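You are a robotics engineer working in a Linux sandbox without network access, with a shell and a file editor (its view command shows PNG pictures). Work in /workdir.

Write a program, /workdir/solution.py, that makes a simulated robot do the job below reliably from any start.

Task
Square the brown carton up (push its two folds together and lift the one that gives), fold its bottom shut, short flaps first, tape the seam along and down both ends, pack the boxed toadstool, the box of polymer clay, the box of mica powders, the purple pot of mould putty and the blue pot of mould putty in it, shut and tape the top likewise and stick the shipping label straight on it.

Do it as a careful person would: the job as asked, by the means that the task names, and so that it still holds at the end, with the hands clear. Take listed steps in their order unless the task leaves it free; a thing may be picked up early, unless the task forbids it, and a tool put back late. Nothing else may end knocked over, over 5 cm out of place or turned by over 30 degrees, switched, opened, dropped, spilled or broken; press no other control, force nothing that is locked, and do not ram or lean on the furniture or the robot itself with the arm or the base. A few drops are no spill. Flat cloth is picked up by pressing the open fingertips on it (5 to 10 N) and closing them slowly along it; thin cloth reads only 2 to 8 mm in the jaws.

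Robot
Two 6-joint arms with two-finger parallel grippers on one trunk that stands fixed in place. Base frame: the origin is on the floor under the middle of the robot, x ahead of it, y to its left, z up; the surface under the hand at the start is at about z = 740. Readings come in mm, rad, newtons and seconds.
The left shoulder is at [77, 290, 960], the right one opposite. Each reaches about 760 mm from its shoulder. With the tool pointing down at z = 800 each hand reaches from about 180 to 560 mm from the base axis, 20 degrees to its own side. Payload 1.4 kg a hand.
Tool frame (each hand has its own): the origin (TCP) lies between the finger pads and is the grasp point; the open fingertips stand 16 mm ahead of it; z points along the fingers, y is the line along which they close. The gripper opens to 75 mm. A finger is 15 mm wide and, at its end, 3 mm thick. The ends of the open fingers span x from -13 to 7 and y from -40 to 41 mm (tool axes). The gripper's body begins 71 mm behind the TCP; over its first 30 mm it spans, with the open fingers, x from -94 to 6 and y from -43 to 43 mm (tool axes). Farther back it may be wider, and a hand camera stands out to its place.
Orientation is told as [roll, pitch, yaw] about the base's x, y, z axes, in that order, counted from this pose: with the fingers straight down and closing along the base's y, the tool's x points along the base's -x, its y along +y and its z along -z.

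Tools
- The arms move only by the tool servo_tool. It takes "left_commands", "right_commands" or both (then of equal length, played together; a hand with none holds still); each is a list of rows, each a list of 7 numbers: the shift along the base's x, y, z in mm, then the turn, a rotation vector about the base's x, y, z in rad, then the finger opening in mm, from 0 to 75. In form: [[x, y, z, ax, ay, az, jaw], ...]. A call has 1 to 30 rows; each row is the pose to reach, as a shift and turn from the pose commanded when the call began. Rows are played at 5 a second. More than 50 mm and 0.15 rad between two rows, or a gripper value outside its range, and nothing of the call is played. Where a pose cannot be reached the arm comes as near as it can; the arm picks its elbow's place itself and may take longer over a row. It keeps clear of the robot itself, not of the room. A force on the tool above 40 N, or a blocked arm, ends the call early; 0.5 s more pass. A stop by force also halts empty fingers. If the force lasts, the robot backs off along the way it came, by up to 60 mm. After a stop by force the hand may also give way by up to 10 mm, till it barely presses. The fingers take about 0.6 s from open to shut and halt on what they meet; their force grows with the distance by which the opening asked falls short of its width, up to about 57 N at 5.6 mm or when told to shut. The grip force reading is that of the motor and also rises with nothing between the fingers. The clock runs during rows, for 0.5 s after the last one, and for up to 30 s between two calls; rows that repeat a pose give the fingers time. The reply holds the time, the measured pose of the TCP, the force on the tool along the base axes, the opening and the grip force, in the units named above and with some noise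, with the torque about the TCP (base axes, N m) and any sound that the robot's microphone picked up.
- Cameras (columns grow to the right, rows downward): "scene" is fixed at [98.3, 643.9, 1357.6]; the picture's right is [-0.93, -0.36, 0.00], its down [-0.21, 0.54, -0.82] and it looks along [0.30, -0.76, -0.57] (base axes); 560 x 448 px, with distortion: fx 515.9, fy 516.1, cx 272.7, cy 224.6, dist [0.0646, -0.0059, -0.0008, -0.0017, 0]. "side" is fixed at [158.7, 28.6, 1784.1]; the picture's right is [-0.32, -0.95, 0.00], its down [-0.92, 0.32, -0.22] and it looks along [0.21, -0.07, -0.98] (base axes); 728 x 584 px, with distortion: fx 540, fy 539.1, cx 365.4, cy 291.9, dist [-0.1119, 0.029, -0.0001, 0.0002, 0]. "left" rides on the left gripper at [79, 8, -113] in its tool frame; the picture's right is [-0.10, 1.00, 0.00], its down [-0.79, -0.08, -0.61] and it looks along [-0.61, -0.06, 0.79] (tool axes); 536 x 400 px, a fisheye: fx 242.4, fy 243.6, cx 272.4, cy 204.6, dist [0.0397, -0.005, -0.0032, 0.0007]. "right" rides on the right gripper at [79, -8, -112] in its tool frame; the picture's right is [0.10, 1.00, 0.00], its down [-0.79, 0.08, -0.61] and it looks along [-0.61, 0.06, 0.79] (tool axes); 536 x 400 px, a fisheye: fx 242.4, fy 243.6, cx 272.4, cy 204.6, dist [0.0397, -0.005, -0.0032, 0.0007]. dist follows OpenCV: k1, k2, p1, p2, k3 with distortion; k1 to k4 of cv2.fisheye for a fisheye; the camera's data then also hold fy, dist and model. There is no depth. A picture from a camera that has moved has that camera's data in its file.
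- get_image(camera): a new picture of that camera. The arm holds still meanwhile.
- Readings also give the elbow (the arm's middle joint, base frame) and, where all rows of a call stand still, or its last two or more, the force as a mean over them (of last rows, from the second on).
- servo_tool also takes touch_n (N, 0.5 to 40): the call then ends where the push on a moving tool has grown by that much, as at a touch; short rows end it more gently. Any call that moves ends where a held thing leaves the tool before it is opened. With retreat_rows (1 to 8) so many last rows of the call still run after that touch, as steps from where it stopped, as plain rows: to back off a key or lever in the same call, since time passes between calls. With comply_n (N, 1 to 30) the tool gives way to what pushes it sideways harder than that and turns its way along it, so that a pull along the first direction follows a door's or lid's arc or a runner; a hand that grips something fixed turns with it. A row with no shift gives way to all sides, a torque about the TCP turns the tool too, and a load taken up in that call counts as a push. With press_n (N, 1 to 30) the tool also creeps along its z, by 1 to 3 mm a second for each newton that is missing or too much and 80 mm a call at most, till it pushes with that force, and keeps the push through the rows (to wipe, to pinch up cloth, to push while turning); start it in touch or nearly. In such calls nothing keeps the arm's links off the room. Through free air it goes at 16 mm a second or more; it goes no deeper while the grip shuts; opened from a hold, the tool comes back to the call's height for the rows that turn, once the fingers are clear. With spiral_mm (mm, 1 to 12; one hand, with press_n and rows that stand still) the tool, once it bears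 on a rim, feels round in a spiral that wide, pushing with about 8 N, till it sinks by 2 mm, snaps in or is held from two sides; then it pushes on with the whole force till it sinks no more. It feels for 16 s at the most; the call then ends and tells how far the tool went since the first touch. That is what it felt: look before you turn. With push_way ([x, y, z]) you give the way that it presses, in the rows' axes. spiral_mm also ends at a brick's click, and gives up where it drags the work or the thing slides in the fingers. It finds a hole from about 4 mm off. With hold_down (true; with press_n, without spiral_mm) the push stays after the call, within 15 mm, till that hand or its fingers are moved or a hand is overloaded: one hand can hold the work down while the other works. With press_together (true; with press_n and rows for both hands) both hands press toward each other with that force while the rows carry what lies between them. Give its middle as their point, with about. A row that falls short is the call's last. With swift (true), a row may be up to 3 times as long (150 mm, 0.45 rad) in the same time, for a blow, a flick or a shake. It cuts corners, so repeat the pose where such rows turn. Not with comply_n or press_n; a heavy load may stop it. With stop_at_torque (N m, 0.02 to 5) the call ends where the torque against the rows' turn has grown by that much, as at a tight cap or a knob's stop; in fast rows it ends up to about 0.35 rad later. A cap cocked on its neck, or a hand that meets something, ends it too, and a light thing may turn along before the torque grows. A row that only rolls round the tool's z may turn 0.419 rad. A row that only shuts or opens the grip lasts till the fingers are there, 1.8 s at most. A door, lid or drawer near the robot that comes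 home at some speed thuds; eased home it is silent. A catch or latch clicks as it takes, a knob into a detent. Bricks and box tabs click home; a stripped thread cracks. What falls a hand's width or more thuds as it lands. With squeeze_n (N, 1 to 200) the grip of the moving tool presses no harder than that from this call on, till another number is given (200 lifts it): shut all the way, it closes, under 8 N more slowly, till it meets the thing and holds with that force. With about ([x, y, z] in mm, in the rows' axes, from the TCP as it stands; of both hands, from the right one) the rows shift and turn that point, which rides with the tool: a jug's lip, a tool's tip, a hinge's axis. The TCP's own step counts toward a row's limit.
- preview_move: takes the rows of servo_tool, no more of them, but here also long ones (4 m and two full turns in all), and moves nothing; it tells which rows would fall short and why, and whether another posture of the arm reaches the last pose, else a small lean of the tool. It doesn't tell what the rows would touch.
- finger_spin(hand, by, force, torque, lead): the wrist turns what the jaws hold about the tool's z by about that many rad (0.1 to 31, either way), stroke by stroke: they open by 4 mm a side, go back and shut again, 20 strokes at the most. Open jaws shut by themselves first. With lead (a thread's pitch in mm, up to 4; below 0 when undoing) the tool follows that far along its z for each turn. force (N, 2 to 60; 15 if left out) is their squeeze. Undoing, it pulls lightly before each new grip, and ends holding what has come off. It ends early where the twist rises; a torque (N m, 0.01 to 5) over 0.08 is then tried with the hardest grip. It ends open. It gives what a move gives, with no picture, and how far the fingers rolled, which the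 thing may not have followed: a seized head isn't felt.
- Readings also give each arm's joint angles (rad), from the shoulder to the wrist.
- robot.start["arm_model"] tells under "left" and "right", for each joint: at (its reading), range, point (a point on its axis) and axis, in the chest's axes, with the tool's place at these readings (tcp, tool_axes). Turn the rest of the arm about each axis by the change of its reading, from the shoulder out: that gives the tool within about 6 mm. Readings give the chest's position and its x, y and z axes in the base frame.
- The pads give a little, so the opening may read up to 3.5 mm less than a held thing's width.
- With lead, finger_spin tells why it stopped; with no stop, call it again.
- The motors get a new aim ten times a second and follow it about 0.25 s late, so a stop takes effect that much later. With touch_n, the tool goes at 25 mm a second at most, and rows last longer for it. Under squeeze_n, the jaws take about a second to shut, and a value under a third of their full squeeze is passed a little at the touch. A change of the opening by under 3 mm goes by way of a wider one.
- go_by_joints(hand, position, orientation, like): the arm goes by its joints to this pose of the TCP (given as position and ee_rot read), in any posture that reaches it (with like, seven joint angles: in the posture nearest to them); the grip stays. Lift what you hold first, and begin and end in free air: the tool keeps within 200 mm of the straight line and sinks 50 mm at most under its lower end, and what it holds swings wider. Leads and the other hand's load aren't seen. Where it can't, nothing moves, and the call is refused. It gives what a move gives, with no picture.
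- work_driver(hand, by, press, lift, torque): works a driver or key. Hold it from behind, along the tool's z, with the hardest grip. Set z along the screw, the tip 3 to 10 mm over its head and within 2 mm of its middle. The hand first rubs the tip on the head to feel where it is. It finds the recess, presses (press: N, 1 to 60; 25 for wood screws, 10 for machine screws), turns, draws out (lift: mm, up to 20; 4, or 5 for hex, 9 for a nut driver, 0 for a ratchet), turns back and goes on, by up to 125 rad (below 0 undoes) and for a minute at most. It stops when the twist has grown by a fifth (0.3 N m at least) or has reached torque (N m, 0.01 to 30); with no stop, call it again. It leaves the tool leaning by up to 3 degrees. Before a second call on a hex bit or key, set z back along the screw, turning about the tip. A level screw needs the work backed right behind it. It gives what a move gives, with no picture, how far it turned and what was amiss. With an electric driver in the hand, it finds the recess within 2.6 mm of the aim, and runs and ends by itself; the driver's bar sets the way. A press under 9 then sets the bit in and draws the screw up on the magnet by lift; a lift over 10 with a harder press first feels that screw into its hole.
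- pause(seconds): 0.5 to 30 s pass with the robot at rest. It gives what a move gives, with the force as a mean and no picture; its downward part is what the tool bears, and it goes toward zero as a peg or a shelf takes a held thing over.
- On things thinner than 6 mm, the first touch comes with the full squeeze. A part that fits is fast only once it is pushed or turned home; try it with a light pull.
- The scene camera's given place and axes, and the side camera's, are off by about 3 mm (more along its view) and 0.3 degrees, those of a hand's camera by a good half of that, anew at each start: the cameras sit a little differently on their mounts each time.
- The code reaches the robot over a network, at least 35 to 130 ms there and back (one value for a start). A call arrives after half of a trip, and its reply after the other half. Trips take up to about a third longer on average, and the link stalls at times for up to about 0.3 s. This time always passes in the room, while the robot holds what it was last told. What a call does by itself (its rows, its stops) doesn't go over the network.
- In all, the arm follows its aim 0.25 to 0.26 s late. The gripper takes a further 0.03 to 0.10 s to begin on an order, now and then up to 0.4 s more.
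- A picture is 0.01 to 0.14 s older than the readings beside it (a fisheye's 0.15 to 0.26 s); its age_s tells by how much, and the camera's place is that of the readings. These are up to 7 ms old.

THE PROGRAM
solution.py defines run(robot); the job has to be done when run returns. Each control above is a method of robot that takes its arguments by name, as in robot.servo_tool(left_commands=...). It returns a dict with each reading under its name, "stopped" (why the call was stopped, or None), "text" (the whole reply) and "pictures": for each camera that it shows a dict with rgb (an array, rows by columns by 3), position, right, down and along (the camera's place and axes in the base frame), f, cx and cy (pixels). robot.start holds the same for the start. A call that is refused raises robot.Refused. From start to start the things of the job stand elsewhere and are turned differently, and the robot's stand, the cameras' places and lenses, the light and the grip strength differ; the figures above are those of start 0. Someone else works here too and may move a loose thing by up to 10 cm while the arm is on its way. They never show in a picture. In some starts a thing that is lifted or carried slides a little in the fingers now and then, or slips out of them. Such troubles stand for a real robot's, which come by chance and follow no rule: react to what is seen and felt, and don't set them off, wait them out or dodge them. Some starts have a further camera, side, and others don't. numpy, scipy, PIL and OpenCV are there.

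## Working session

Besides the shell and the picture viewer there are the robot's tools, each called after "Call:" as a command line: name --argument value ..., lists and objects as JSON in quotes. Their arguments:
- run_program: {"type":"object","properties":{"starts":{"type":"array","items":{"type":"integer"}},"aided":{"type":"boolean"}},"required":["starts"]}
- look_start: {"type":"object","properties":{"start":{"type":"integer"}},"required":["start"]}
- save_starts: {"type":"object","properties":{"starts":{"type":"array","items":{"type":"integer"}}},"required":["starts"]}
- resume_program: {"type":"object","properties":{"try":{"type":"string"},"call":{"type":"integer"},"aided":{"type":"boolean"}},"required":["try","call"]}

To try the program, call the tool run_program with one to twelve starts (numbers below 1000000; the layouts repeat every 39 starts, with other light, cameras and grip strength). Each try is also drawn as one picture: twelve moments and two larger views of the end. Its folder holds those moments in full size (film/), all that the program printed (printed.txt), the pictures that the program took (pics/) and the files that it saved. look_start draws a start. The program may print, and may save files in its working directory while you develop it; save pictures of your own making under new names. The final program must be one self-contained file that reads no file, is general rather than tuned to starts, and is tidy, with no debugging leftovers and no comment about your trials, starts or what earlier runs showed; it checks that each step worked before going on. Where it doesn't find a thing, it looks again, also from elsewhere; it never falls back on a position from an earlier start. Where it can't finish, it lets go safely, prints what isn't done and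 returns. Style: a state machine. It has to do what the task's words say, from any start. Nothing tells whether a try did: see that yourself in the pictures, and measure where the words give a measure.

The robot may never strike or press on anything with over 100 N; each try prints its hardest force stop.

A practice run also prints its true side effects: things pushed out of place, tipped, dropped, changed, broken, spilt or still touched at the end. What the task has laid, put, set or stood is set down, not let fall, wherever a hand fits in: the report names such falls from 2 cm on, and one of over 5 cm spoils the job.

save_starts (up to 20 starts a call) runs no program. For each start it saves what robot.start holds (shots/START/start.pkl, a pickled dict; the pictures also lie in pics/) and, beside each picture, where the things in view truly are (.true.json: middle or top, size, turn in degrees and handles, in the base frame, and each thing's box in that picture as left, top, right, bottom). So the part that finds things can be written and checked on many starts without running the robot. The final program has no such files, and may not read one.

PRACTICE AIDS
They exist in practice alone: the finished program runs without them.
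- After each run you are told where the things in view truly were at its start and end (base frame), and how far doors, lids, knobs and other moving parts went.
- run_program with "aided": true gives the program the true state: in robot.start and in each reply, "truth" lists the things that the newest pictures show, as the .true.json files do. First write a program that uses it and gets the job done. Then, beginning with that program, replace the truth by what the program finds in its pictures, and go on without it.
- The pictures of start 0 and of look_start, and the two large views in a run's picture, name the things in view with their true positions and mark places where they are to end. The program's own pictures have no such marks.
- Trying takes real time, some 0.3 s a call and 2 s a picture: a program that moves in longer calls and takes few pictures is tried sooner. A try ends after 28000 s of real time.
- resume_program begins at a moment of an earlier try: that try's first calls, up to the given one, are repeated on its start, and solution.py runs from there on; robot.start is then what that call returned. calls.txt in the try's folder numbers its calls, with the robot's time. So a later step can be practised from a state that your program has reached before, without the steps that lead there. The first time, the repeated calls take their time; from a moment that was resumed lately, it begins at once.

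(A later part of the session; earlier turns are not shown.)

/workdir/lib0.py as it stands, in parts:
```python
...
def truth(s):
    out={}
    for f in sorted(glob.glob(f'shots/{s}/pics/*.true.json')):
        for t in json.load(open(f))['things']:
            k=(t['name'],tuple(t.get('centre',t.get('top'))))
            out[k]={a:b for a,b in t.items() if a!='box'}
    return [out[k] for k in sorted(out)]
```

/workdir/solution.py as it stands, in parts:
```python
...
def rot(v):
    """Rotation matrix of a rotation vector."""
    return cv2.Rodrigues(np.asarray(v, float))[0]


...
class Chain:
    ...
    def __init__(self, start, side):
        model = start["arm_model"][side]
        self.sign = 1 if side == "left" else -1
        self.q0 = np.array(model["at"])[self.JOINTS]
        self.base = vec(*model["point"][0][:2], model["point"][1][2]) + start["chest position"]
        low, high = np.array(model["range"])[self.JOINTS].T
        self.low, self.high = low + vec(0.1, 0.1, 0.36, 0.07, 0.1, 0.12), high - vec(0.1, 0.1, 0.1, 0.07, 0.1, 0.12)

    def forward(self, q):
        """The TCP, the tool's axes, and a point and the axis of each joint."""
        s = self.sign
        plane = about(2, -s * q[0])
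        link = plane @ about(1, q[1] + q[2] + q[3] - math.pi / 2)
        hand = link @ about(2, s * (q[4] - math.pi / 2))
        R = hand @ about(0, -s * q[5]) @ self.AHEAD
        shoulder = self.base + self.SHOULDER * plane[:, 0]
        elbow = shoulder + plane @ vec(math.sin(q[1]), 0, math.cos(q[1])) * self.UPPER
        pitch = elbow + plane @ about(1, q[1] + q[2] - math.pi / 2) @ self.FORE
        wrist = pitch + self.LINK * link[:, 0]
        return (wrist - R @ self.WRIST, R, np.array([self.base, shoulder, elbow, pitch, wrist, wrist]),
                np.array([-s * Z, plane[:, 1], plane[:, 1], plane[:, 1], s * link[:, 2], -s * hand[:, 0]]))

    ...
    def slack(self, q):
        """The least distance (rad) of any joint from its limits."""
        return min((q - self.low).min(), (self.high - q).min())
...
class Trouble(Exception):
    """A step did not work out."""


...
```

View /workdir/pics/a.png

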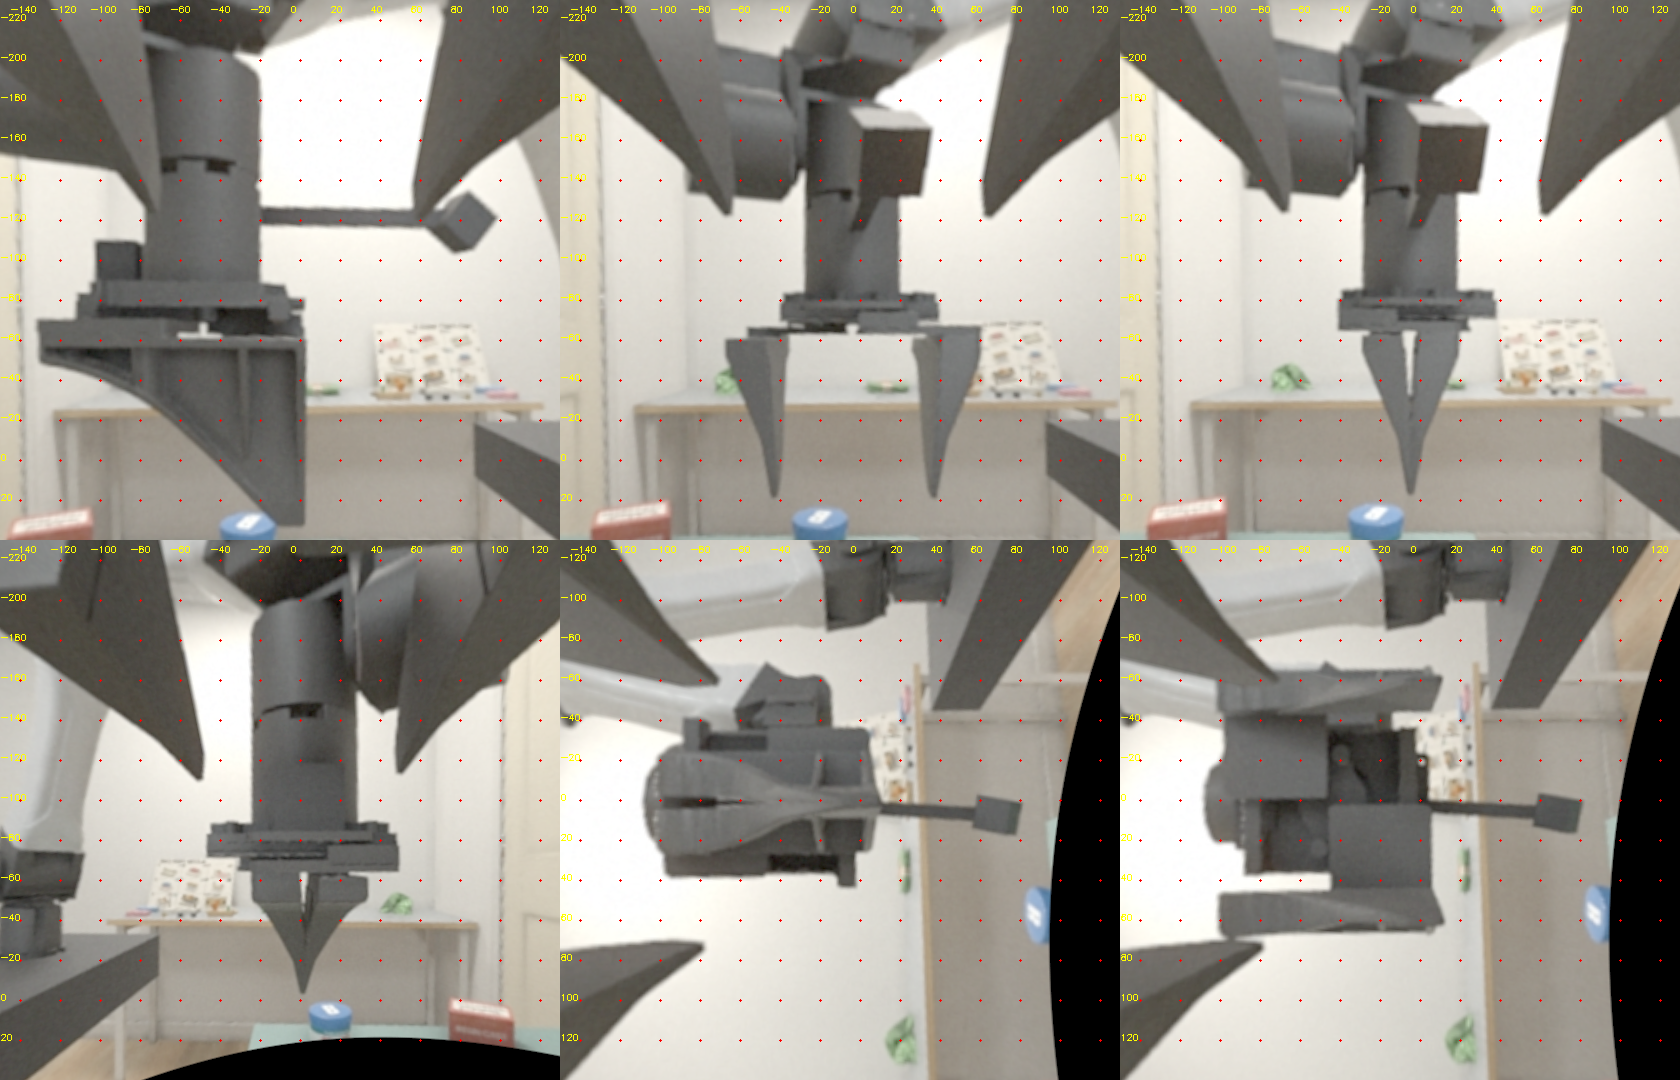

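```bash
cd /workdir && mkdir -p src && cat > src/10_geometry.py <<'E'
import math

import cv2
import numpy as np
from scipy.spatial.transform import Rotation

X, Y, Z = np.eye(3)
DOWN = np.diag([-1.0, 1.0, -1.0])
NO_PUSH = np.zeros(3)


class Trouble(Exception):
    """A step did not work out."""


# ---------------------------------------------------------------- geometry

def vec(*values):
    return np.array(values, float)


def norm(v):
    return np.linalg.norm(v, axis=-1)


def unit(v):
    v = np.asarray(v, float)
    return v / norm(v)[..., None]


def sin(degrees):
    return np.sin(np.radians(degrees))


def cos(degrees):
    return np.cos(np.radians(degrees))


def rot(v):
    """Rotation matrix of a rotation vector."""
    return cv2.Rodrigues(np.asarray(v, float))[0]


def rotvec(R):
    return Rotation.from_matrix(R).as_rotvec()


def turn(axis, degrees):
    return rot(unit(axis) * math.radians(degrees))


def about(axis, angle):
    """Rotations by angles in rad about the axis numbered 0, 1 or 2."""
    i, j = (axis + 1) % 3, (axis + 2) % 3
    R = np.zeros(np.shape(angle) + (3, 3))
    R[..., axis, axis] = 1
    R[..., i, i] = R[..., j, j] = np.cos(angle)
    R[..., j, i] = np.sin(angle)
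    R[..., i, j] = -R[..., j, i]
    return R


def tool_axes(z, y=None, x=None):
    """Tool orientation with the fingers along z, and y (or x) as near as can be to the one given."""
    z = unit(z)
    y = np.cross(z, x) if y is None else y
    y = unit(y - z * np.dot(y, z))
    return np.column_stack([np.cross(y, z), y, z])


def closing_along(line, step=6):
    """All tool orientations whose fingers close along a line."""
    first = tool_axes(np.cross(line, vec(0.3, 0.5, 0.8)), y=line)
    return np.array([turn(line, a) @ first @ turn(Z, b) for a in range(0, 360, step) for b in (0, 180)])


ANY_WAY = Rotation.random(8000, random_state=1).as_matrix()


class Chain:
    """Kinematics of one arm: a turning base, three pitch joints, a wrist yaw and a roll. Takes arrays of poses."""
    JOINTS = [0, 1, 3, 4, 5, 6]
    SHOULDER, UPPER, FORE, LINK = 20.0, 264.0, vec(245, 0, 60), 74.0
    WRIST = vec(-44, 0, -166.3)
    AHEAD = np.array([[0.0, 0, 1], [0, 1, 0], [-1, 0, 0]])

    def __init__(self, start, side):
        model = start["arm_model"][side]
        self.sign = 1 if side == "left" else -1
        self.base = vec(*model["point"][0][:2], model["point"][1][2]) + start["chest position"]
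        low, high = np.array(model["range"])[self.JOINTS].T
        self.low = low + vec(0.1, 0.1, 0.36, 0.07, 0.1, 0.12)
        self.high = high - vec(0.1, 0.1, 0.1, 0.07, 0.1, 0.12)

    def forward(self, q):
        """The TCP, the tool's axes, and a point and the axis of each joint."""
        s = self.sign
        q = np.moveaxis(q, -1, 0)
        plane = about(2, -s * q[0])
        link = plane @ about(1, q[1] + q[2] + q[3] - math.pi / 2)
        hand = link @ about(2, s * (q[4] - math.pi / 2))
        R = hand @ about(0, -s * q[5]) @ self.AHEAD
        shoulder = self.base + self.SHOULDER * plane[..., 0]
        elbow = shoulder + self.UPPER * (plane @ about(1, q[1]))[..., 2]
        pitch = elbow + plane @ about(1, q[1] + q[2] - math.pi / 2) @ self.FORE
        wrist = pitch + self.LINK * link[..., 0]
        points = np.broadcast_arrays(self.base, shoulder, elbow, pitch, wrist, wrist)
        axes = np.broadcast_arrays(-s * Z, *[plane[..., 1]] * 3, s * link[..., 2], -s * hand[..., 0])
        return wrist - R @ self.WRIST, R, np.stack(points, -2), np.stack(axes, -2)

    def inverse(self, p, R):
        """Joint angles for a pose of the TCP, whatever their limits; the elbow's goes below zero out of reach."""
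        s = self.sign
        x, y, z = np.moveaxis(p + R @ self.WRIST - self.base, -1, 0)
        heading = np.arctan2(y, x)
        M = about(2, -heading) @ R @ self.AHEAD.T
        pitch = np.arctan2(-M[..., 2, 0], M[..., 0, 0])
        out = np.hypot(x, y) - self.SHOULDER - self.LINK * np.cos(pitch)
        up = z + self.LINK * np.sin(pitch)
        fore, crank = norm(self.FORE), math.atan2(self.FORE[2], self.FORE[0])
        c = (out * out + up * up - self.UPPER ** 2 - fore ** 2) / (2 * self.UPPER * fore)
        bend = np.arccos(np.clip(c, -1, 1)) - 2 * np.maximum(c - 1, 0)
        lift = np.arctan2(out, up) - np.arctan2(fore * np.sin(bend), self.UPPER + fore * np.cos(bend))
        return np.stack([-s * heading, lift, bend + crank, pitch - lift - bend - crank + math.pi / 2,
                         math.pi / 2 + s * np.arcsin(np.clip(M[..., 1, 0], -1, 1)),
                         -s * np.arctan2(-M[..., 1, 2], M[..., 1, 1])], -1)

    def slack(self, q):
        """The least distance (rad) of any joint from its limits."""
        return np.minimum(q - self.low, self.high - q).min(-1)


class Block:
    """An oriented box."""

    def __init__(self, name, centre, size, axes=None):
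        self.name, self.centre, self.half = name, np.array(centre, float), np.array(size, float) / 2
        self.axes = np.eye(3) if axes is None else axes

    def distance(self, points):
        """How far points lie outside it; below zero inside."""
        d = np.abs((points - self.centre) @ self.axes) - self.half
        inside = np.minimum(np.maximum(np.maximum(d[..., 0], d[..., 1]), d[..., 2]), 0)
        np.maximum(d, 0, out=d)
        return np.sqrt(np.einsum("...i,...i", d, d)) + inside

    def corners(self):
        signs = np.array([(i, j, k) for i in (-1, 1) for j in (-1, 1) for k in (-1, 1)])
        return self.centre + (signs * self.half) @ self.axes.T


def gaps(centres, radii, blocks):
    """For each ball the gap to the nearest block."""
    flat = centres.reshape(-1, 3)
    least = np.full(len(flat), 500.0)
    for block in blocks:
        np.minimum(least, block.distance(flat), out=least)
    return least.reshape(centres.shape[:-1]) - radii


def gaps_between(centres, radii, others, other_radii):
    """For each ball the gap to the nearest of some other balls."""
    square = ((centres ** 2).sum(-1)[..., None] + (others ** 2).sum(-1)[..., None, :]
              - 2 * centres @ np.swapaxes(others, -1, -2))
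    return (np.sqrt(np.maximum(square, 0)) - other_radii).min(-1) - radii


E
cat > src/20_arm.py <<'E'
# ---------------------------------------------------------------- the arms

TIP = vec(-3, 0, 16)
# The hand as balls (x, y, z, radius) in the tool frame; a finger's y counts from its inner face.
FINGER = np.array([(-8, 2, 14, 2), (2, 2, 14, 2), (0, 3, 0, 4), (-1, 5, -15, 5), (-4, 8, -32, 8), (-8, 12, -54, 12),
                   (-20, 3, 1, 4), (-33, 4, -13, 5), (-46, 6, -28, 7), (-62, 10, -44, 10), (-83, 12, -57, 12),
                   (-18, 6, -20, 7), (-25, 10, -40, 10), (-45, 12, -55, 12)], float)
PALM = np.array([(x, y, -76, 12) for x in (-83, -58, -32, -6) for y in (-30, 30)]
                + [(-83, 0, -76, 12), (-6, 0, -76, 12), (-88, 0, -97, 12), (-45, 0, -105, 29), (-45, 0, -140, 29),
                   (-44, 0, -170, 29), (5, 3, -121, 6), (30, 5, -121, 6), (55, 7, -121, 6), (84, 8, -119, 16)], float)


class Load:
    """What a hand carries: its mass in kg, where that acts, and its shape as balls, all in the tool frame."""

    def __init__(self, mass=0.0, middle=TIP, balls=()):
        self.mass, self.middle, self.balls = mass, middle, np.reshape(balls, (-1, 4))


class Arm:
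    """One soft arm: its calibration, its shape, and the pose that it was last sent to."""
    FRICTION = vec(4, 10, 9, 7, 8, 7) / 1000
    STIFFNESS = vec(80, 80, 80, 10, 10, 10)
    FLEX = vec(0, 1.4, 0.9, 3, 3, 0) / 1000
    PLAY = vec(2.5, 0.6, 0.3, 0.3, 1.3, 1) / 1000

    def __init__(self, start, side):
        self.side = side
        self.chain = Chain(start, side)
        self.sign, self.base = self.chain.sign, self.chain.base
        self.offset, self.way = np.zeros(6), np.zeros(6)
        self.load, self.point, self.push = Load(), TIP, NO_PUSH
        self.read(start)
        self.jaw = self.width
        self.rest_where_it_is()

    def read(self, reply):
        s = self.side
        self.q = np.array(reply[s + "_joint angles"])[Chain.JOINTS]
        self.read_pose = (np.array(reply[s + "_position"]),
                          Rotation.from_euler("xyz", reply[s + "_ee_rot"]).as_matrix() @ DOWN)
        self.force = np.array(reply[s + "_contact_force"])
        self.width = reply[s + "_grip_width"]

    def rest_where_it_is(self):
        self.sent, self.push = self.read_pose, NO_PUSH
        self.aim = self.true_angles()
        self.p, self.R = self.pose()

    def torques(self, q, push):
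        """Joint torques (N m) from the arm's own weight, and from its load and from what it pushes on."""
        p, R, o, axes = self.chain.forward(q)
        middles = np.array([(o[1] + o[2]) / 2, (o[2] + o[3]) / 2, (o[3] + o[4]) / 2, o[5], p + R @ vec(-44, 0, -100),
                            p + R @ self.load.middle, p + R @ self.point])
        forces = np.vstack([np.outer([1.3, 1.0, 0.45, 0.4, 0.6, self.load.mass], -9.8 * Z), -push])
        each = (np.cross(middles[:, None] - o, forces[:, None]) * axes).sum(-1) / 1000
        return np.tril(each[:5], 1).sum(0), each[5:].sum(0)

    def true_angles(self):
        return self.q + self.offset + self.FLEX * sum(self.torques(self.q, self.push)) - self.PLAY * self.way

    def pose(self, q=None):
        """Where the steered point truly is, and the tool's axes."""
        p, R = self.chain.forward(self.true_angles() if q is None else q)[:2]
        return p + R @ self.point, R

    def steer(self, point):
        """Make this point of the tool frame the one that waypoints refer to."""
        self.p, self.point = self.p + self.R @ (point - self.point), point

    def angles(self, p, R):
        return self.chain.inverse(p - R @ self.point, R)

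    def slack(self, q):
        return self.chain.slack(q - self.offset)

    def command(self, q, push):
        """The pose to send so that the arm truly comes to these angles and pushes there with that force."""
        self.way = np.clip(self.way + (q - self.aim) / 0.004, -1, 1)
        self.aim = q
        own, outer = self.torques(q, push)
        q = q - self.offset - self.FLEX * (own + outer) + (self.FRICTION + self.PLAY) * self.way - outer / self.STIFFNESS
        return self.chain.forward(np.clip(q, self.chain.low - 0.02, self.chain.high + 0.02))[:2]

    def hand_balls(self, jaw):
        finger = FINGER + vec(0, jaw / 2, 0, 0)
        return np.vstack([finger, finger * vec(1, -1, 1, 1), PALM * vec(1, self.sign, 1, 1), self.load.balls])

    def balls(self, q=None, jaw=None):
        """Centres and radii of balls that fill the hand, its load and the arm."""
        p, R, o, axes = self.chain.forward(self.aim if q is None else q)
        hand = self.hand_balls(self.width if jaw is None else jaw)
        shoulder, elbow, pitch, wrist = np.moveaxis(o[..., 1:5, :], -2, 0)
        side = self.sign * axes[..., 4, :]
        crank = elbow + 0.24 * np.cross(pitch - elbow, axes[..., 2, :])
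        limb = ([(wrist + 62 * side, 39), ((wrist + pitch) / 2 + 35 * side, 38), (pitch, 42), (elbow, 48)]
                + [(crank + t * (pitch - crank), 36) for t in (0, 0.2, 0.4, 0.6, 0.8)]
                + [(shoulder + t * (elbow - shoulder), 38) for t in (0.55, 0.78)])
        centres = np.concatenate([p[..., None, :] + hand[:, :3] @ np.swapaxes(R, -1, -2),
                                  np.stack([c for c, _ in limb], -2)], -2)
        return centres, np.r_[hand[:, 3], [r for _, r in limb]]

    def room_wanted(self):
        """The gap that each ball should keep: little at the fingertips, whose place is best known."""
        hand = self.hand_balls(0)
        return np.r_[np.clip(0.15 * norm(hand[:, :3] - self.point), 3, 16), np.full(11, 22)]

    def rate(self, points, axes, jaw, blocks, touched=(), others=None):
        """Rates strokes, given as points (T, 3) or (N, T, 3) and tool axes (N, T, 3, 3): 1 is roomy, 0 just possible.

        The balls at the steered point may meet the touched blocks. others are balls (T, M, 3) with their radii."""
        q = self.angles(points, axes)
        score = self.slack(q).min(-1) / 0.25
        able = np.flatnonzero(score > 0)
        score[score <= 0] -= 10
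        if len(able):
            centres, radii = self.balls(q[able], jaw)
            wanted = self.room_wanted()
            gap = gaps(centres, radii, blocks)
            far = wanted > 3
            gap[..., far] = np.minimum(gap[..., far], gaps(centres[..., far, :], radii[far], touched))
            if others is not None:
                gap = np.minimum(gap, gaps_between(centres, radii, *others) - 12)
            score[able] = np.minimum(score[able], (gap / wanted).min((-1, -2)))
        return np.minimum(score, 0.9 + 0.1 * score)

    def route(self, goal, jaw, blocks, others):
        """Joint angles to pass on the way to a goal so that the arm keeps clear."""
        start, steps = self.aim, np.linspace(0, 1, 9)[:, None]
        weights = vec(450, 450, 400, 260, 200, 120)

        def gap(q):
            centres, radii = self.balls(q, jaw)
            return np.minimum(gaps(centres, radii, blocks), gaps_between(centres, radii, *others) - 12)

        at_ends = gap(np.array([start, goal]))

        def cost(vias):
            nodes = np.concatenate([np.tile(start, (len(vias), 1, 1)), vias, np.tile(goal, (len(vias), 1, 1))], 1)
            legs = np.diff(nodes, axis=1)
            q = (nodes[:, :-1, None] + steps * legs[:, :, None]).reshape(len(vias), -1, 6)
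            wanted = np.minimum(at_ends[0] + 0.1 * norm((q - start) * weights)[..., None] - 2,
                                at_ends[1] + 0.1 * norm((q - goal) * weights)[..., None] - 2)
            lack = np.maximum(np.minimum(wanted, 28) - gap(q), 0).max(-1)
            return norm(legs * weights).sum(-1) + 60 * lack.max(-1) + 10 * lack.sum(-1), lack.max(-1)

        best = np.array([(2 * start + goal) / 3, (start + 2 * goal) / 3])
        (least,), (lack,) = cost(best[None])
        random = np.random.default_rng(0)
        ends = [self.pose(q) for q in (start, goal)]
        for attempt, spread in enumerate((110, 80, 50, 30, 20, 150, 60, 30, 15)):
            if lack < 1 or (attempt == 5 and lack < 12):
                break
            vias = best + random.normal(size=(50, 2, 6)) * spread / weights * (random.random((50, 2, 1)) < 0.8)
            if attempt == 0:
                raised = [[self.angles(p + up * Z - back * R[:, 2], R) for p, R in ends]
                          for up in (0, 50, 100, 160, 230) for back in (0, 60, 130)]
                vias = np.concatenate([vias, raised])
            vias = np.clip(vias, self.chain.low + self.offset, self.chain.high + self.offset)
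            costs, lacks = cost(vias)
            k = costs.argmin()
            if costs[k] < least:
                best, least, lack = vias[k], costs[k], lacks[k]
        if lack > 24:
            raise Trouble(f"the {self.side} arm finds no free way")
        return [*best, goal]


class Rig:
    """Both arms, moved together."""

    def __init__(self, robot):
        self.robot = robot
        self.left, self.right = self.arms = [Arm(robot.start, s) for s in ("left", "right")]

    def other(self, arm):
        return self.right if arm is self.left else self.left

    def take(self, reply):
        for arm in self.arms:
            arm.read(reply)
        return reply

    def wait(self, seconds):
        self.take(self.robot.pause(seconds=seconds))

    def move(self, paths, speed=100, spin=0.5):
        """Straight moves. paths maps arms to waypoints (place, axes, jaw, push); what is None or left out stays."""
        rows = {arm: [] for arm in paths}
        last = {arm: (arm.p, arm.R, arm.jaw, arm.push) for arm in paths}
        for i in range(max(map(len, paths.values()))):
            goals, count = {}, 1
            for arm, path in paths.items():
                given = tuple(path[min(i, len(path) - 1)]) + (None,) * 4
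                goal = goals[arm] = [old if new is None else new for old, new in zip(last[arm], given)]
                count = max(count, math.ceil(5 * max(norm(goal[0] - last[arm][0]) / speed,
                                                     norm(rotvec(goal[1] @ last[arm][1].T)) / spin,
                                                     norm(goal[3] - last[arm][3]) / 15)))
            for arm, (p, R, jaw, push) in goals.items():
                p0, R0, jaw0, push0 = last[arm]
                for t in np.arange(1, count + 1) / count:
                    q = arm.angles(p0 + t * (p - p0), rot(t * rotvec(R @ R0.T)) @ R0)
                    if arm.slack(q) < -0.08:
                        raise Trouble(f"the {arm.side} hand cannot reach {p.round()}")
                    rows[arm].append((q, jaw0 + t * (jaw - jaw0), push0 + t * (push - push0)))
            last = goals
        self.play(rows)

    def go(self, arm, p, R, jaw, blocks, speed=220):
        """Takes a hand to a pose through free air."""
        goal = arm.angles(p, R)
        if arm.slack(goal) < -0.08:
            raise Trouble(f"the {arm.side} hand cannot reach {p.round()}")
        rows, q0 = [], arm.aim
        for q in arm.route(goal, max(jaw, arm.width), blocks, self.other(arm).balls()):
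            count = math.ceil(5 * max(norm(arm.pose(q)[0] - arm.pose(q0)[0]) / speed, norm(q - q0) * 250 / speed, 0.1))
            rows += [(q0 + t * (q - q0), jaw if rows else arm.jaw, NO_PUSH) for t in np.arange(1, count + 1) / count]
            q0 = q
        self.play({arm: rows})

    def play(self, rows):
        """Plays rows (joint angles, jaw, push), cut into calls that the robot accepts."""
        arms = list(rows)
        queue = list(zip(*[[arm.command(q, push) + (jaw,) for q, jaw, push in rows[arm]] for arm in arms]))
        for arm in arms:
            q, arm.jaw, arm.push = rows[arm][-1]
            arm.p, arm.R = arm.pose(q)
        while queue:
            batch, before = [], [arm.sent for arm in arms]
            while queue and len(batch) < 30:
                steps = [(p - p0, rotvec(R @ R0.T)) for (p, R, _), (p0, R0) in zip(queue[0], before)]
                if any(norm(shift) > 48 or norm(twist) > 0.14 for shift, twist in steps):
                    queue.insert(0, [(p0 + shift / 2, rot(twist / 2) @ R0, row[2])
                                     for (shift, twist), (p0, R0), row in zip(steps, before, queue[0])])
                elif any(norm(rotvec(row[1] @ arm.sent[1].T)) > 1.2 for row, arm in zip(queue[0], arms)):
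                    break
                else:
                    batch.append(queue.pop(0))
                    before = [row[:2] for row in batch[-1]]
            reply = self.take(self.robot.servo_tool(**{
                arm.side + "_commands": [np.r_[p - arm.sent[0], rotvec(R @ arm.sent[1].T), np.clip(jaw, 0, 75)].tolist()
                                         for p, R, jaw in column] for arm, column in zip(arms, zip(*batch))}))
            for arm, pose in zip(arms, before):
                arm.sent = pose
            note(self, reply, arms)  # DEBUG
            if reply["stopped"]:
                for arm in arms:
                    arm.rest_where_it_is()
                raise Trouble(reply["stopped"])


E
cat > dev/dbg.py <<'E'
import pickle, time
np.set_printoptions(precision=1,suppress=True,linewidth=200)
CAL1={'left':vec(4,-20,10,-35,0,10)/1000,'right':vec(-18,-8,0,-17,-30,-29)/1000}
def note(rig,reply,arms):
    extra = [l for l in reply['text'].split('\n') if not l.startswith(('time', 'left_', 'right_', 'chest', 'left joints', 'right joints', 'stops so', 'stopped'))]
    if extra or reply["stopped"]: print('NOTE', reply['time'], reply["stopped"], extra)
class Dbg:
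    def __init__(s,rig):
        s.rig=rig; s.robot=rig.robot; s.T={}; s.n=0; s.upd(s.robot.start)
    def upd(s,r):
        seen={}
        for t in r.get('truth',[]):
            n=t['name'].replace('brown carton ','')
            if n in seen and 'pot' in n: n+='2'
            seen[n]=t
        s.T.update(seen); return seen
    def snap(s,tag,cams=('side','scene')):
        seen={}
        for c in cams:
            r=s.robot.get_image(camera=c); seen.update(s.upd(r))
            cv2.imwrite(f's{s.n:02d}_{tag}_{c}.png',r['pictures'][c]['rgb'][...,::-1])
        s.n+=1
        c=seen.get('brown carton')
        print(tag,' '.join('%s=%.0f'%(''.join(w[0] for w in n.split()),t['now']) for n,t in sorted(seen.items()) if abs(t.get('now',0))>2.5 and n not in('back wall','right wall')), (np.int_(c['centre']).tolist(),c['yaw'],c['tilt']) if c else '', *['%s d%s F%s w%.0f'%(a.side[0],np.int_(np.round(a.pose()[0]-a.p)),np.int_(a.force.round()),a.width) for a in s.rig.arms])
        return seen
    def save(s,tag,**more):
        st={'n':s.robot.n,'T':s.T,'sn':s.n,'more':more,'arms':[{k:(v.__dict__ if k=='load' else v) for k,v in a.__dict__.items() if k!='chain'} for a in s.rig.arms],
            'start':{k:v for k,v in s.robot.first.items() if k in('arm_model','chest position')}}
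        pickle.dump(st,open(f'ck_{tag}.pkl','wb')); print('CK',tag,s.robot.n)
class Counted:
    def __init__(s,robot,st):
        s._r=robot; s.n=st['n'] if st else 0; s.first=s.start={**(st['start'] if st else {}),**robot.start}; s.Refused=robot.Refused
    def __getattr__(s,k):
        f=getattr(s._r,k)
        def g(*a,**kw): s.n+=1; return f(*a,**kw)
        return g
def begin(robot):
    import base64
    st=pickle.loads(base64.b64decode(STATE)) if 'STATE' in globals() else None
    robot=Counted(robot,st)
    if 'left_position' not in robot.start: robot.start.update(robot.pause(seconds=.5))
    rig=Rig(robot); D=Dbg(rig)
    if st:
        for a,d in zip(rig.arms,st['arms']):
            a.__dict__.update(d); a.load=Load(**d['load']) if isinstance(d['load'],dict) else Load()
            if 'aim_q' in d: a.aim=a.__dict__.pop('aim_q'); a.p,a.R=a.pose(a.aim)
        D.T=st['T']; D.n=st['sn']; D.more=st['more']
    else:
        for a in rig.arms: a.offset=CAL1[a.side]; a.rest_where_it_is()
    return robot,rig,rig.left,rig.right,D
def gun_axes(t,phi):
    c,s=math.cos(math.radians(phi)),math.sin(math.radians(phi)); u=-(t*c+Z*s); v=Z*c-t*s
    return np.column_stack([u,v,np.cross(u,v)])
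def frame(D):
    c=D.T['brown carton']; a=math.radians(c['yaw']); t=-vec(math.cos(a),math.sin(a),0); n=np.cross(t,Z)
    w=math.radians(D.T['left wall']['now']); m=vec(*c['centre'])+76.5*(n*math.sin(w)-t*math.cos(w)); m[2]=0
    return m,t,n
def world(D,gun=True):
    B=[Block('table',(800,0,640),(1000,2000,200)),Block('bar',(0,0,840),(240,900,120)),Block('post',(0,0,1200),(70,70,700)),Block('printer',(710,-285,778),(150,120,76))]
    for n,t in D.T.items():
        if n.startswith(('box','pot')) or (gun and 'gun' in n): B.append(Block(n,t['centre'],t['size'],turn(Z,t['yaw'])))
    return B
def carton(D,H=918,**ang):
    c,t,n=frame(D); A=np.column_stack([t,-n,Z]); B=[Block('body',c+Z*(740+H)/2,(217,157,H-740),A)]
    for name,o,h,wd,dz in (('left',t,107,146,-4),('right',-t,107,146,-4),('front',-n,77,210,0),('back',n,77,210,0)):
        a=ang.get(name,D.T[name+' bottom flap']['now']); d=Z*cos(a)-o*sin(a); e=np.cross(Z,o)
        B.append(Block(name,c+o*h+Z*(H+dz)+38*d,(76,wd,4),np.column_stack([d,e,np.cross(d,e)])))
    return B
E
cat > mk.sh <<'E'
#!/bin/bash
# mk.sh exp.py [checkpoint.pkl]
cd /workdir; cat src/10*.py src/20*.py dev/cam.py dev/dbg.py "$1" > solution.py
if [ -n "$2" ]; then echo "STATE='$(base64 -w0 $2)'" >> solution.py; fi
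python3 dev/dry.py 2>&1 | tail -${N:-3}
E
cat > dev/dry.py <<'E'
import sys,pickle,os,numpy as np,time
sys.path.insert(0,'/workdir'); import solution as S
class Fake:
    class Refused(Exception): pass
    def __init__(s,n):
        s.start=pickle.load(open(f'/workdir/shots/{n}/start.pkl','rb'))
        from lib0 import truth
        s.start['truth']=truth(n) if not hasattr(S,'STATE') else []; s.r=dict(s.start); s.r['text']='time'
        s.ch={k:S.Chain(s.start,k) for k in ('left','right')}
        s.q={k:np.array(s.start[k+'_joint angles'])[S.Chain.JOINTS] for k in s.ch}; s.cmd={k:s.ch[k].forward(s.q[k])[:2] for k in s.ch}
        if hasattr(S,'STATE'):
            import base64
            for d in pickle.loads(base64.b64decode(S.STATE))['arms']: s.cmd[d['side']]=d['sent']
    def servo_tool(s,**k):
        for a in s.ch:
            if a+'_commands' in k:
                p,R=s.cmd[a]
                for row in k[a+'_commands']:
                    s.cmd[a]=(p+row[:3],S.rot(row[3:6])@R); s.q[a]=s.ch[a].inverse(*s.cmd[a])
                s.r[a+'_joint angles']=np.insert(s.q[a],2,0); s.r[a+'_grip_width']=row[6]; s.r[a+'_position']=s.cmd[a][0]
                s.r[a+'_ee_rot']=S.Rotation.from_matrix(s.cmd[a][1]@S.DOWN).as_euler('xyz'); n=len(k[a+'_commands'])
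        s.r['time']+=n/5+.5
        return dict(s.r)
    def pause(s,seconds): s.r['time']+=seconds; return dict(s.r)
    def get_image(s,camera): return dict(s.r)
    def preview_move(s,**k): return dict(s.r)
    def go_by_joints(s,**k): return dict(s.r)
f=Fake(int(sys.argv[1]) if len(sys.argv)>1 else 1); os.makedirs('/tmp/dry',exist_ok=True); os.chdir('/tmp/dry')
S.Dbg.snap=lambda s,*a:{}
t=time.time(); S.run(f); print('time',f.r['time'],'cpu',time.time()-t)
E
cat > dev/e14.py <<'E'
def run(robot):
    robot,rig,L,R,D=begin(robot)
    c,t,n=frame(D); W=world(D); C=carton(D)
    print(robot.preview_move(left_commands=[[0,0,0,0,0,0,30],[900,0,0,0,0,0,30]]))
    c1=vec(425,15,0); yaw=22
    T=np.linspace(0,1,5); B=np.array([turn(Z,yaw*s) for s in T]); path={}
    for a in rig.arms:
        o=a.sign*t; P=c+T[:,None]*(c1-c)+B@o*111+Z*(872+10*(T>0)[:,None]); K=closing_along(n)
        sc=np.minimum(a.rate(P,B@K[:,None],60,W),a.rate(P[:1],K[:,None],60,W,C))-K[:,:,2]@o*.5; k=sc.argmax(); print(a.side,sc[k],K[k][:,2])
        rig.go(a,P[0]+25*o,K[k],60,W+C); path[a]=[(P[0],),(None,None,None,-6*o)]+[(p,b@K[k],None,-6*b@o) for p,b in zip(P,B)]+[(P[-1]-12*Z,),(None,None,None,NO_PUSH),(P[-1]+30*B[-1]@o-10*Z,)]
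    rig.move(path,speed=50); D.snap('moved'); D.save('moved')
    c,t,n=frame(D); H=918; C=carton(D)
    def at(a,ang,r=62,f=4): return (c+a.sign*n*(77-r*sin(ang)+6*cos(ang))+Z*(H+r*cos(ang)+4*sin(ang)),None,None,-f*(Z*sin(ang)+a.sign*n*cos(ang)))
    for a in (L,R):
        K=ANY_WAY if a is L else closing_along(t); jaw=0 if a is L else 60
        half=Block('half',c-a.sign*n*50+Z*1000,(300,100,400),np.column_stack([t,-n,Z]))
        sc=np.min([a.rate(at(a,g)[0][None],K[:,None],jaw,W+[half],carton(D,front=g,back=g)) for g in (0,25,50)],0); k=sc.argmax(); print(a.side,sc[k],K[k][:,2],K[k][:,0])
        rig.go(a,at(a,-20)[0],K[k],jaw,W+C)
    D.snap('ready',('scene',))
    for g in (10,20,35,50):
        rig.move({a:[at(a,g-10),at(a,g)] for a in (L,R)},speed=50); D.snap('f%d'%g,('side','scene'))
    rig.move({a:[at(a,30,f=0),at(a,-10,f=0)] for a in (L,R)},speed=50); D.save('half'); D.snap('rel')
E
N=12 ./mk.sh dev/e14.py runs/018_start1/ck_short.pkl
```

```text
        [ 57,  51,  42],
        ...,
        [ 50,  62,  68],
        [ 49,  62,  69],
        [ 49,  64,  69]]], shape=(584, 728, 3), dtype=uint8)}}, 'arm_model': {'left': {'at': [0.23265, 0.16581, 0.0, 1.74655, 1.2336, 1.5694, 0.23073], 'range': [[-2.58309, 3.01942], [-1.53589, 2.05949], [0.0, 0.0], [0.03491, 3.05433], [-1.53589, 1.53589], [0.03491, 3.10669], [-2.05949, 2.05949]], 'point': [[60.0, 300.0, -40.9], [79.5, 295.4, 0.0], [79.5, 295.4, 0.0], [121.8, 285.3, 260.4], [366.0, 227.4, 234.9], [404.1, 218.4, 160.7], [365.6, 227.5, 125.6]], 'axis': [[0.0, 0.0, -1.0], [0.2306, 0.973, 0.0], [0.0, 0.0, 0.0], [0.2306, 0.973, 0.0], [0.2306, 0.973, 0.0], [0.973, -0.2306, -0.0043], [0.0045, 0.0003, 1.0]], 'slides': [False, False, False, False, False, False, False], 'tcp': [321.0, 227.6, -5.2], 'tool_axes': [[-1.0, 0.002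, 0.0045], [0.002, 1.0, -0.0003], [-0.0045, -0.0003, -1.0]]}, 'right': {'at': [-0.39794, 0.1014, 0.0, 1.71444, 1.32628, 1.58074, -0.3913], 'range': [[-2.58309, 3.01942], [-1.53589, 2.05949], [0.0, 0.0], [0.03491, 3.05433], [-1.53589, 1.53589], [0.03491, 3.10669], [-2.05949, 2.05949]], 'point': [[60.0, -300.0, -40.9], [78.4, -307.7, 0.0], [78.4, -307.7, 0.0], [103.1, -318.1, 262.6], [335.6, -415.8, 261.4], [372.0, -431.1, 187.4], [335.4, -416.2, 152.1]], 'axis': [[0.0, 0.0, 1.0], [0.3875, 0.9219, 0.0], [0.0, 0.0, 0.0], [0.3875, 0.9219, 0.0], [0.3875, 0.9219, 0.0], [-0.9219, 0.3875, 0.0004], [-0.0043, -0.0091, -1.0]], 'slides': [False, False, False, False, False, False, False], 'tcp': [290.8, -417.1, 21.3], 'tool_axes': [[-1.0, 0.0066, 0.0042], [0.0065, 0.9999, -0.0091], [-0.0043, -0.0091, -1.0]]}}, 'truth': []}
left 1.3453152352224833 [ 0.2 -0.9 -0.5]
right -1.987145119865676 [ 0.  -0.1 -1. ]
CK moved 86
left 0.8710574141095563 [-0.2 -0.9 -0.3] [-0.6  0.3 -0.8]
right 1.1023850620992826 [ 0.8  0.2 -0.6] [-0.5 -0.2 -0.8]
CK half 99
time 53.6 cpu 1.496260166168213
```

```bash
cd /workdir && sed -i 's/K=closing_along(n)$/K=np.concatenate([closing_along(turn(t,r)@n) for r in range(0,180,15)])/; s/    print(robot.preview_move(left_commands=\[\[0,0,0,0,0,0,30\],\[900,0,0,0,0,0,30\]\]))/    print(robot.preview_move(left_commands=[[0,0,0,0,0,0,30],[900,0,0,0,0,0,30]])["text"])/' dev/e14.py && N=7 ./mk.sh dev/e14.py runs/018_start1/ck_short.pkl
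```

```text
left 1.4754247734518025 [ 0.1 -0.9 -0.4]
right 1.423841974635249 [ 0.3  0.8 -0.5]
CK moved 87
left 0.8710574141095563 [-0.2 -0.9 -0.3] [-0.6  0.3 -0.8]
right 1.1023850620992826 [ 0.8  0.2 -0.6] [-0.5 -0.2 -0.8]
CK half 95
time 40.400000000000006 cpu 1.2672085762023926
```

Call:
resume_program --try "018_start1" --call 80 --aided true

```text
start 1: the program ran to its end; ended at 155 s after 28 calls; force stops 0; side effects: none; picture: runs/021_start1/film.png
truly, at the start (base frame, mm): brown carton middle [505.0, 35.0, 742.0], turned -90.0 degrees; boxed toadstool middle [611.0, 346.0, 761.0], turned 155.0 degrees; brown carton inside top [460.0, 35.0, 818.0], turned -90.0 degrees; box of polymer clay middle [553.0, 222.0, 757.0], turned -32.0 degrees; box of mica powders middle [638.0, 186.0, 756.0], turned -100.0 degrees; pot of mould putty middle [460.0, 227.0, 761.0], turned 107.0 degrees; pot of mould putty middle [417.0, 336.0, 761.0], turned 16.0 degrees; shipping label middle [675.0, -285.0, 815.0], turned -90.0 degrees; brown carton left bottom flap middle [420.0, 65.0, 748.0], turned to 0.0 degrees (shut 90.0, open 0.0); red tape gun middle [469.0, -378.0, 769.0], turned 6.0 degrees; brown carton front bottom flap middle [416.0, 35.0, 742.0], turned to 0.0 degrees (shut 90.0, open 0.0); brown carton left wall middle [505.0, 65.0, 748.0], turned to 2.0 degrees (shut 90.0, open 0.0); brown carton left top flap middle [590.0, 65.0, 748.0], turned to 0.0 degrees (shut 90.0, open 0.0); brown carton right bottom flap middle [420.0, -145.0, 744.0], turned to -0.0 degrees (shut 90.0, open 0.0); brown carton front top flap middle [594.0, 35.0, 742.0], turned to 0.0 degrees (shut 90.0, open 0.0); brown carton back bottom flap middle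 [416.0, -115.0, 751.0], turned to 0.0 degrees (shut 90.0, open 0.0)
truly, at the end (base frame, mm): brown carton middle [371.0, -21.0, 866.0], turned -48.0 degrees; boxed toadstool middle [611.0, 346.0, 761.0], turned 155.0 degrees; brown carton inside top [428.0, 30.0, 911.0], turned -48.0 degrees; box of polymer clay middle [553.0, 222.0, 757.0], turned -32.0 degrees; box of mica powders middle [644.0, 212.0, 756.0], turned -105.0 degrees; pot of mould putty middle [460.0, 227.0, 761.0], turned 107.0 degrees; pot of mould putty middle [417.0, 336.0, 761.0], turned 16.0 degrees; shipping label middle [675.0, -285.0, 815.0], turned -90.0 degrees; brown carton back bottom flap middle [488.0, 77.0, 955.0], turned to 1.5 degrees (shut 90.0, open 0.0); brown carton front bottom flap middle [372.0, -21.0, 955.0], turned to 1.3 degrees (shut 90.0, open 0.0); brown carton back wall middle [489.0, 78.0, 866.0], turned to 92.4 degrees (shut 90.0, open 0.0); brown carton left bottom flap middle [382.0, 79.0, 923.0], turned to 74.6 degrees (shut 90.0, open 0.0); brown carton right bottom flap middle [478.0, -22.0, 920.0], turned to 80.1 degrees (shut 90.0, open 0.0); brown carton left wall middle [358.0, 107.0, 866.0], turned to 87.6 degrees (shut 90.0, open 0.0); brown carton right wall middle [502.0, -51.0, 866.0], turned to 87.6 degrees (shut 90.0, open 0.0); brown carton back top flap middle [486.0, 75.0, 778.0], turned to 5.6 degrees (shut 90.0, open 0.0)
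truly, parts that move: brown carton left bottom flap turns from 90 (shut) to 0 (open) degrees: 0 at the start, 0 to 75.8 on the way, 74.6 at the end; brown carton front bottom flap turns from 90 (shut) to 0 (open) degrees: 0 at the start, -1.4 to 14 on the way, 1.3 at the end; brown carton left wall turns from 90 (shut) to 0 (open) degrees: 2 at the start, 2 to 90.5 on the way, 87.6 at the end; brown carton left top flap turns from 90 (shut) to 0 (open) degrees: 0 at the start, 0 to 1.2 on the way, 1.2 at the end; brown carton right bottom flap turns from 90 (shut) to 0 (open) degrees: -0 at the start, -0 to 98 on the way, 80.1 at the end; brown carton front top flap turns from 90 (shut) to 0 (open) degrees: 0 at the start, 0 to 0.6 on the way, 0.6 at the end; brown carton back bottom flap turns from 90 (shut) to 0 (open) degrees: 0 at the start, -1.3 to 9.2 on the way, 1.5 at the end; brown carton right wall turns from 90 (shut) to 0 (open) degrees: 87.4 at the start, 87.4 to 90.5 on the way, 87.6 at the end
left hand would fall short: row 2 (row 2: joint 4 at its end (1 is at the shoulder); short by 830.0 mm and 0.0 rad; no clear posture reaches the last pose from here)
left 1.4754247734518025 [ 0.1 -0.9 -0.4]
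right 1.423841974635249 [ 0.3  0.8 -0.5]
moved lbf=74 lw=89 rbf=80 ([364, -23, 866], -50.0, 90) l d[0 0 0] F[ 2 -2 -4] w60 r d[-1  0  1] F[-11   2   1] w60
CK moved 89
left 1.0762362665483585 [ 0.  -0.9 -0.5] [-0.3  0.5 -0.8]
right 1.1373970194777014 [ 0.7  0.6 -0.5] [-0.4 -0.3 -0.9]
ready lbf=74 lw=89 rbf=80 ([364, -23, 866], -50.0, 90) l d[-3  1 -8] F[ 3  1 -1] w0 r d[-2 -1 -2] F[0 2 3] w60
f10 bbf=7 fbf=12 lbf=75 lw=90 rbf=80 ([361, -30, 866], -50.0, 90) l d[-5 -2 -3] F[10  4  2] w0 r d[4 1 5] F[-7 -6 -2] w60
f20 bbf=8 btf=5 fbf=13 lbf=75 lw=90 rbf=80 ([365, -27, 866], -50.0, 90) l d[ 7  7 -2] F[11  6  4] w0 r d[ 2 -1  6] F[-9 -7  3] w60
f35 bbf=9 btf=13 fbf=14 lbf=75 lw=90 rbf=80 ([374, -19, 866], -50.0, 91) l d[29 22  0] F[9 9 5] w0 r d[ 2 -2 14] F[-13 -11   5] w60
f50 bbf=9 btf=18 fbf=14 lbf=76 lw=90 rbf=80 ([382, -12, 867], -51.0, 92) l d[50 33  3] F[12 11  6] w0 r d[ 2 -2 23] F[-13  -9  12] w60
CK half 106
rel btf=6 lbf=75 lw=88 rbf=80 ([371, -21, 866], -48.0, 90) l d[ 0  1 -1] F[-10  -1  -4] w0 r d[2 1 1] F[3 2 1] w60
```

```bash
cd /workdir && cat > dev/e15.py <<'E'
def run(robot):
    robot,rig,L,R,D=begin(robot); D.snap('go')
    c,t,n=frame(D); W=world(D); C=carton(D); H=918
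    def at(a,ang,r=62,f=3,s=0): return (c+s*t+a.sign*n*(77-r*sin(ang)+6*cos(ang))+Z*(H+r*cos(ang)+4*sin(ang)),None,None,-f*(Z*sin(ang)+a.sign*n*cos(ang)))
    p=c-42*n+Z*915
    rig.go(R,p+40*Z,tool_axes(-Z+.2*n,x=-n),30,W+C)
    rig.move({R:[(p,),(),(None,None,50),(None,None,57),()]},speed=50); D.snap('spread',('side','right'))
    rig.move({R:[(p-24*Z,None,55,-2*Z)]},speed=30); D.snap('pushed',('side','right','scene'))
    K=ANY_WAY; ob=R.balls()
    sc=np.min([L.rate(at(L,g,r=62-g/5,s=60)[0][None],K[:,None],0,W,carton(D,back=g),ob) for g in (0,30,60,90)],0); k=sc.argmax(); print(sc[k],K[k][:,2],K[k][:,0])
    rig.go(L,at(L,-20,s=60)[0],K[k],0,W+C)
    for g in (15,30,60,90):
        rig.move({L:[at(L,h,r=62-h/5,s=60) for h in (g-10,g)]},speed=50); D.snap('f%d'%g,('side','scene'))
    rig.move({L:[(None,None,None,-9*Z)],R:[(None,None,30,NO_PUSH),(),(),(p+50*Z,)]}); D.snap('out'); D.save('back')
    c,t,n=frame(D); ob=L.balls()
    sc=np.min([R.rate(at(R,g,r=62-g/5,s=10)[0][None],K[:,None],0,W,carton(D,front=g),ob) for g in (0,30,60,90)],0); k=sc.argmax(); print(sc[k],K[k][:,2],K[k][:,0])
    rig.go(R,at(R,-20,s=10)[0],K[k],0,W+carton(D))
    for g in (30,60,90):
        rig.move({R:[at(R,h,r=62-h/5,s=10) for h in (g-20,g-10,g)]},speed=50); D.snap('f%d'%g,('side','scene'))
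    rig.move({R:[(None,None,None,-9*Z)]}); rig.wait(30); D.snap('shut'); D.save('shut')
    rig.move({a:[at(a,g,f=0,s=s,r=44) for g in (90,70,50,30,10)] for a,s in((L,60),(R,10))}); D.snap('rel'); D.save('rel')
E
N=7 ./mk.sh dev/e15.py runs/021_start1/ck_half.pkl
```

```text
1.0049361083507664 [ 0.2 -0.7 -0.7] [-0.8  0.3 -0.5]
CK back 115
1.1402614249816874 [ 0.3  0.7 -0.6] [ 0.4 -0.7 -0.6]
CK shut 123
CK rel 124
time 63.7 cpu 1.6745812892913818
```

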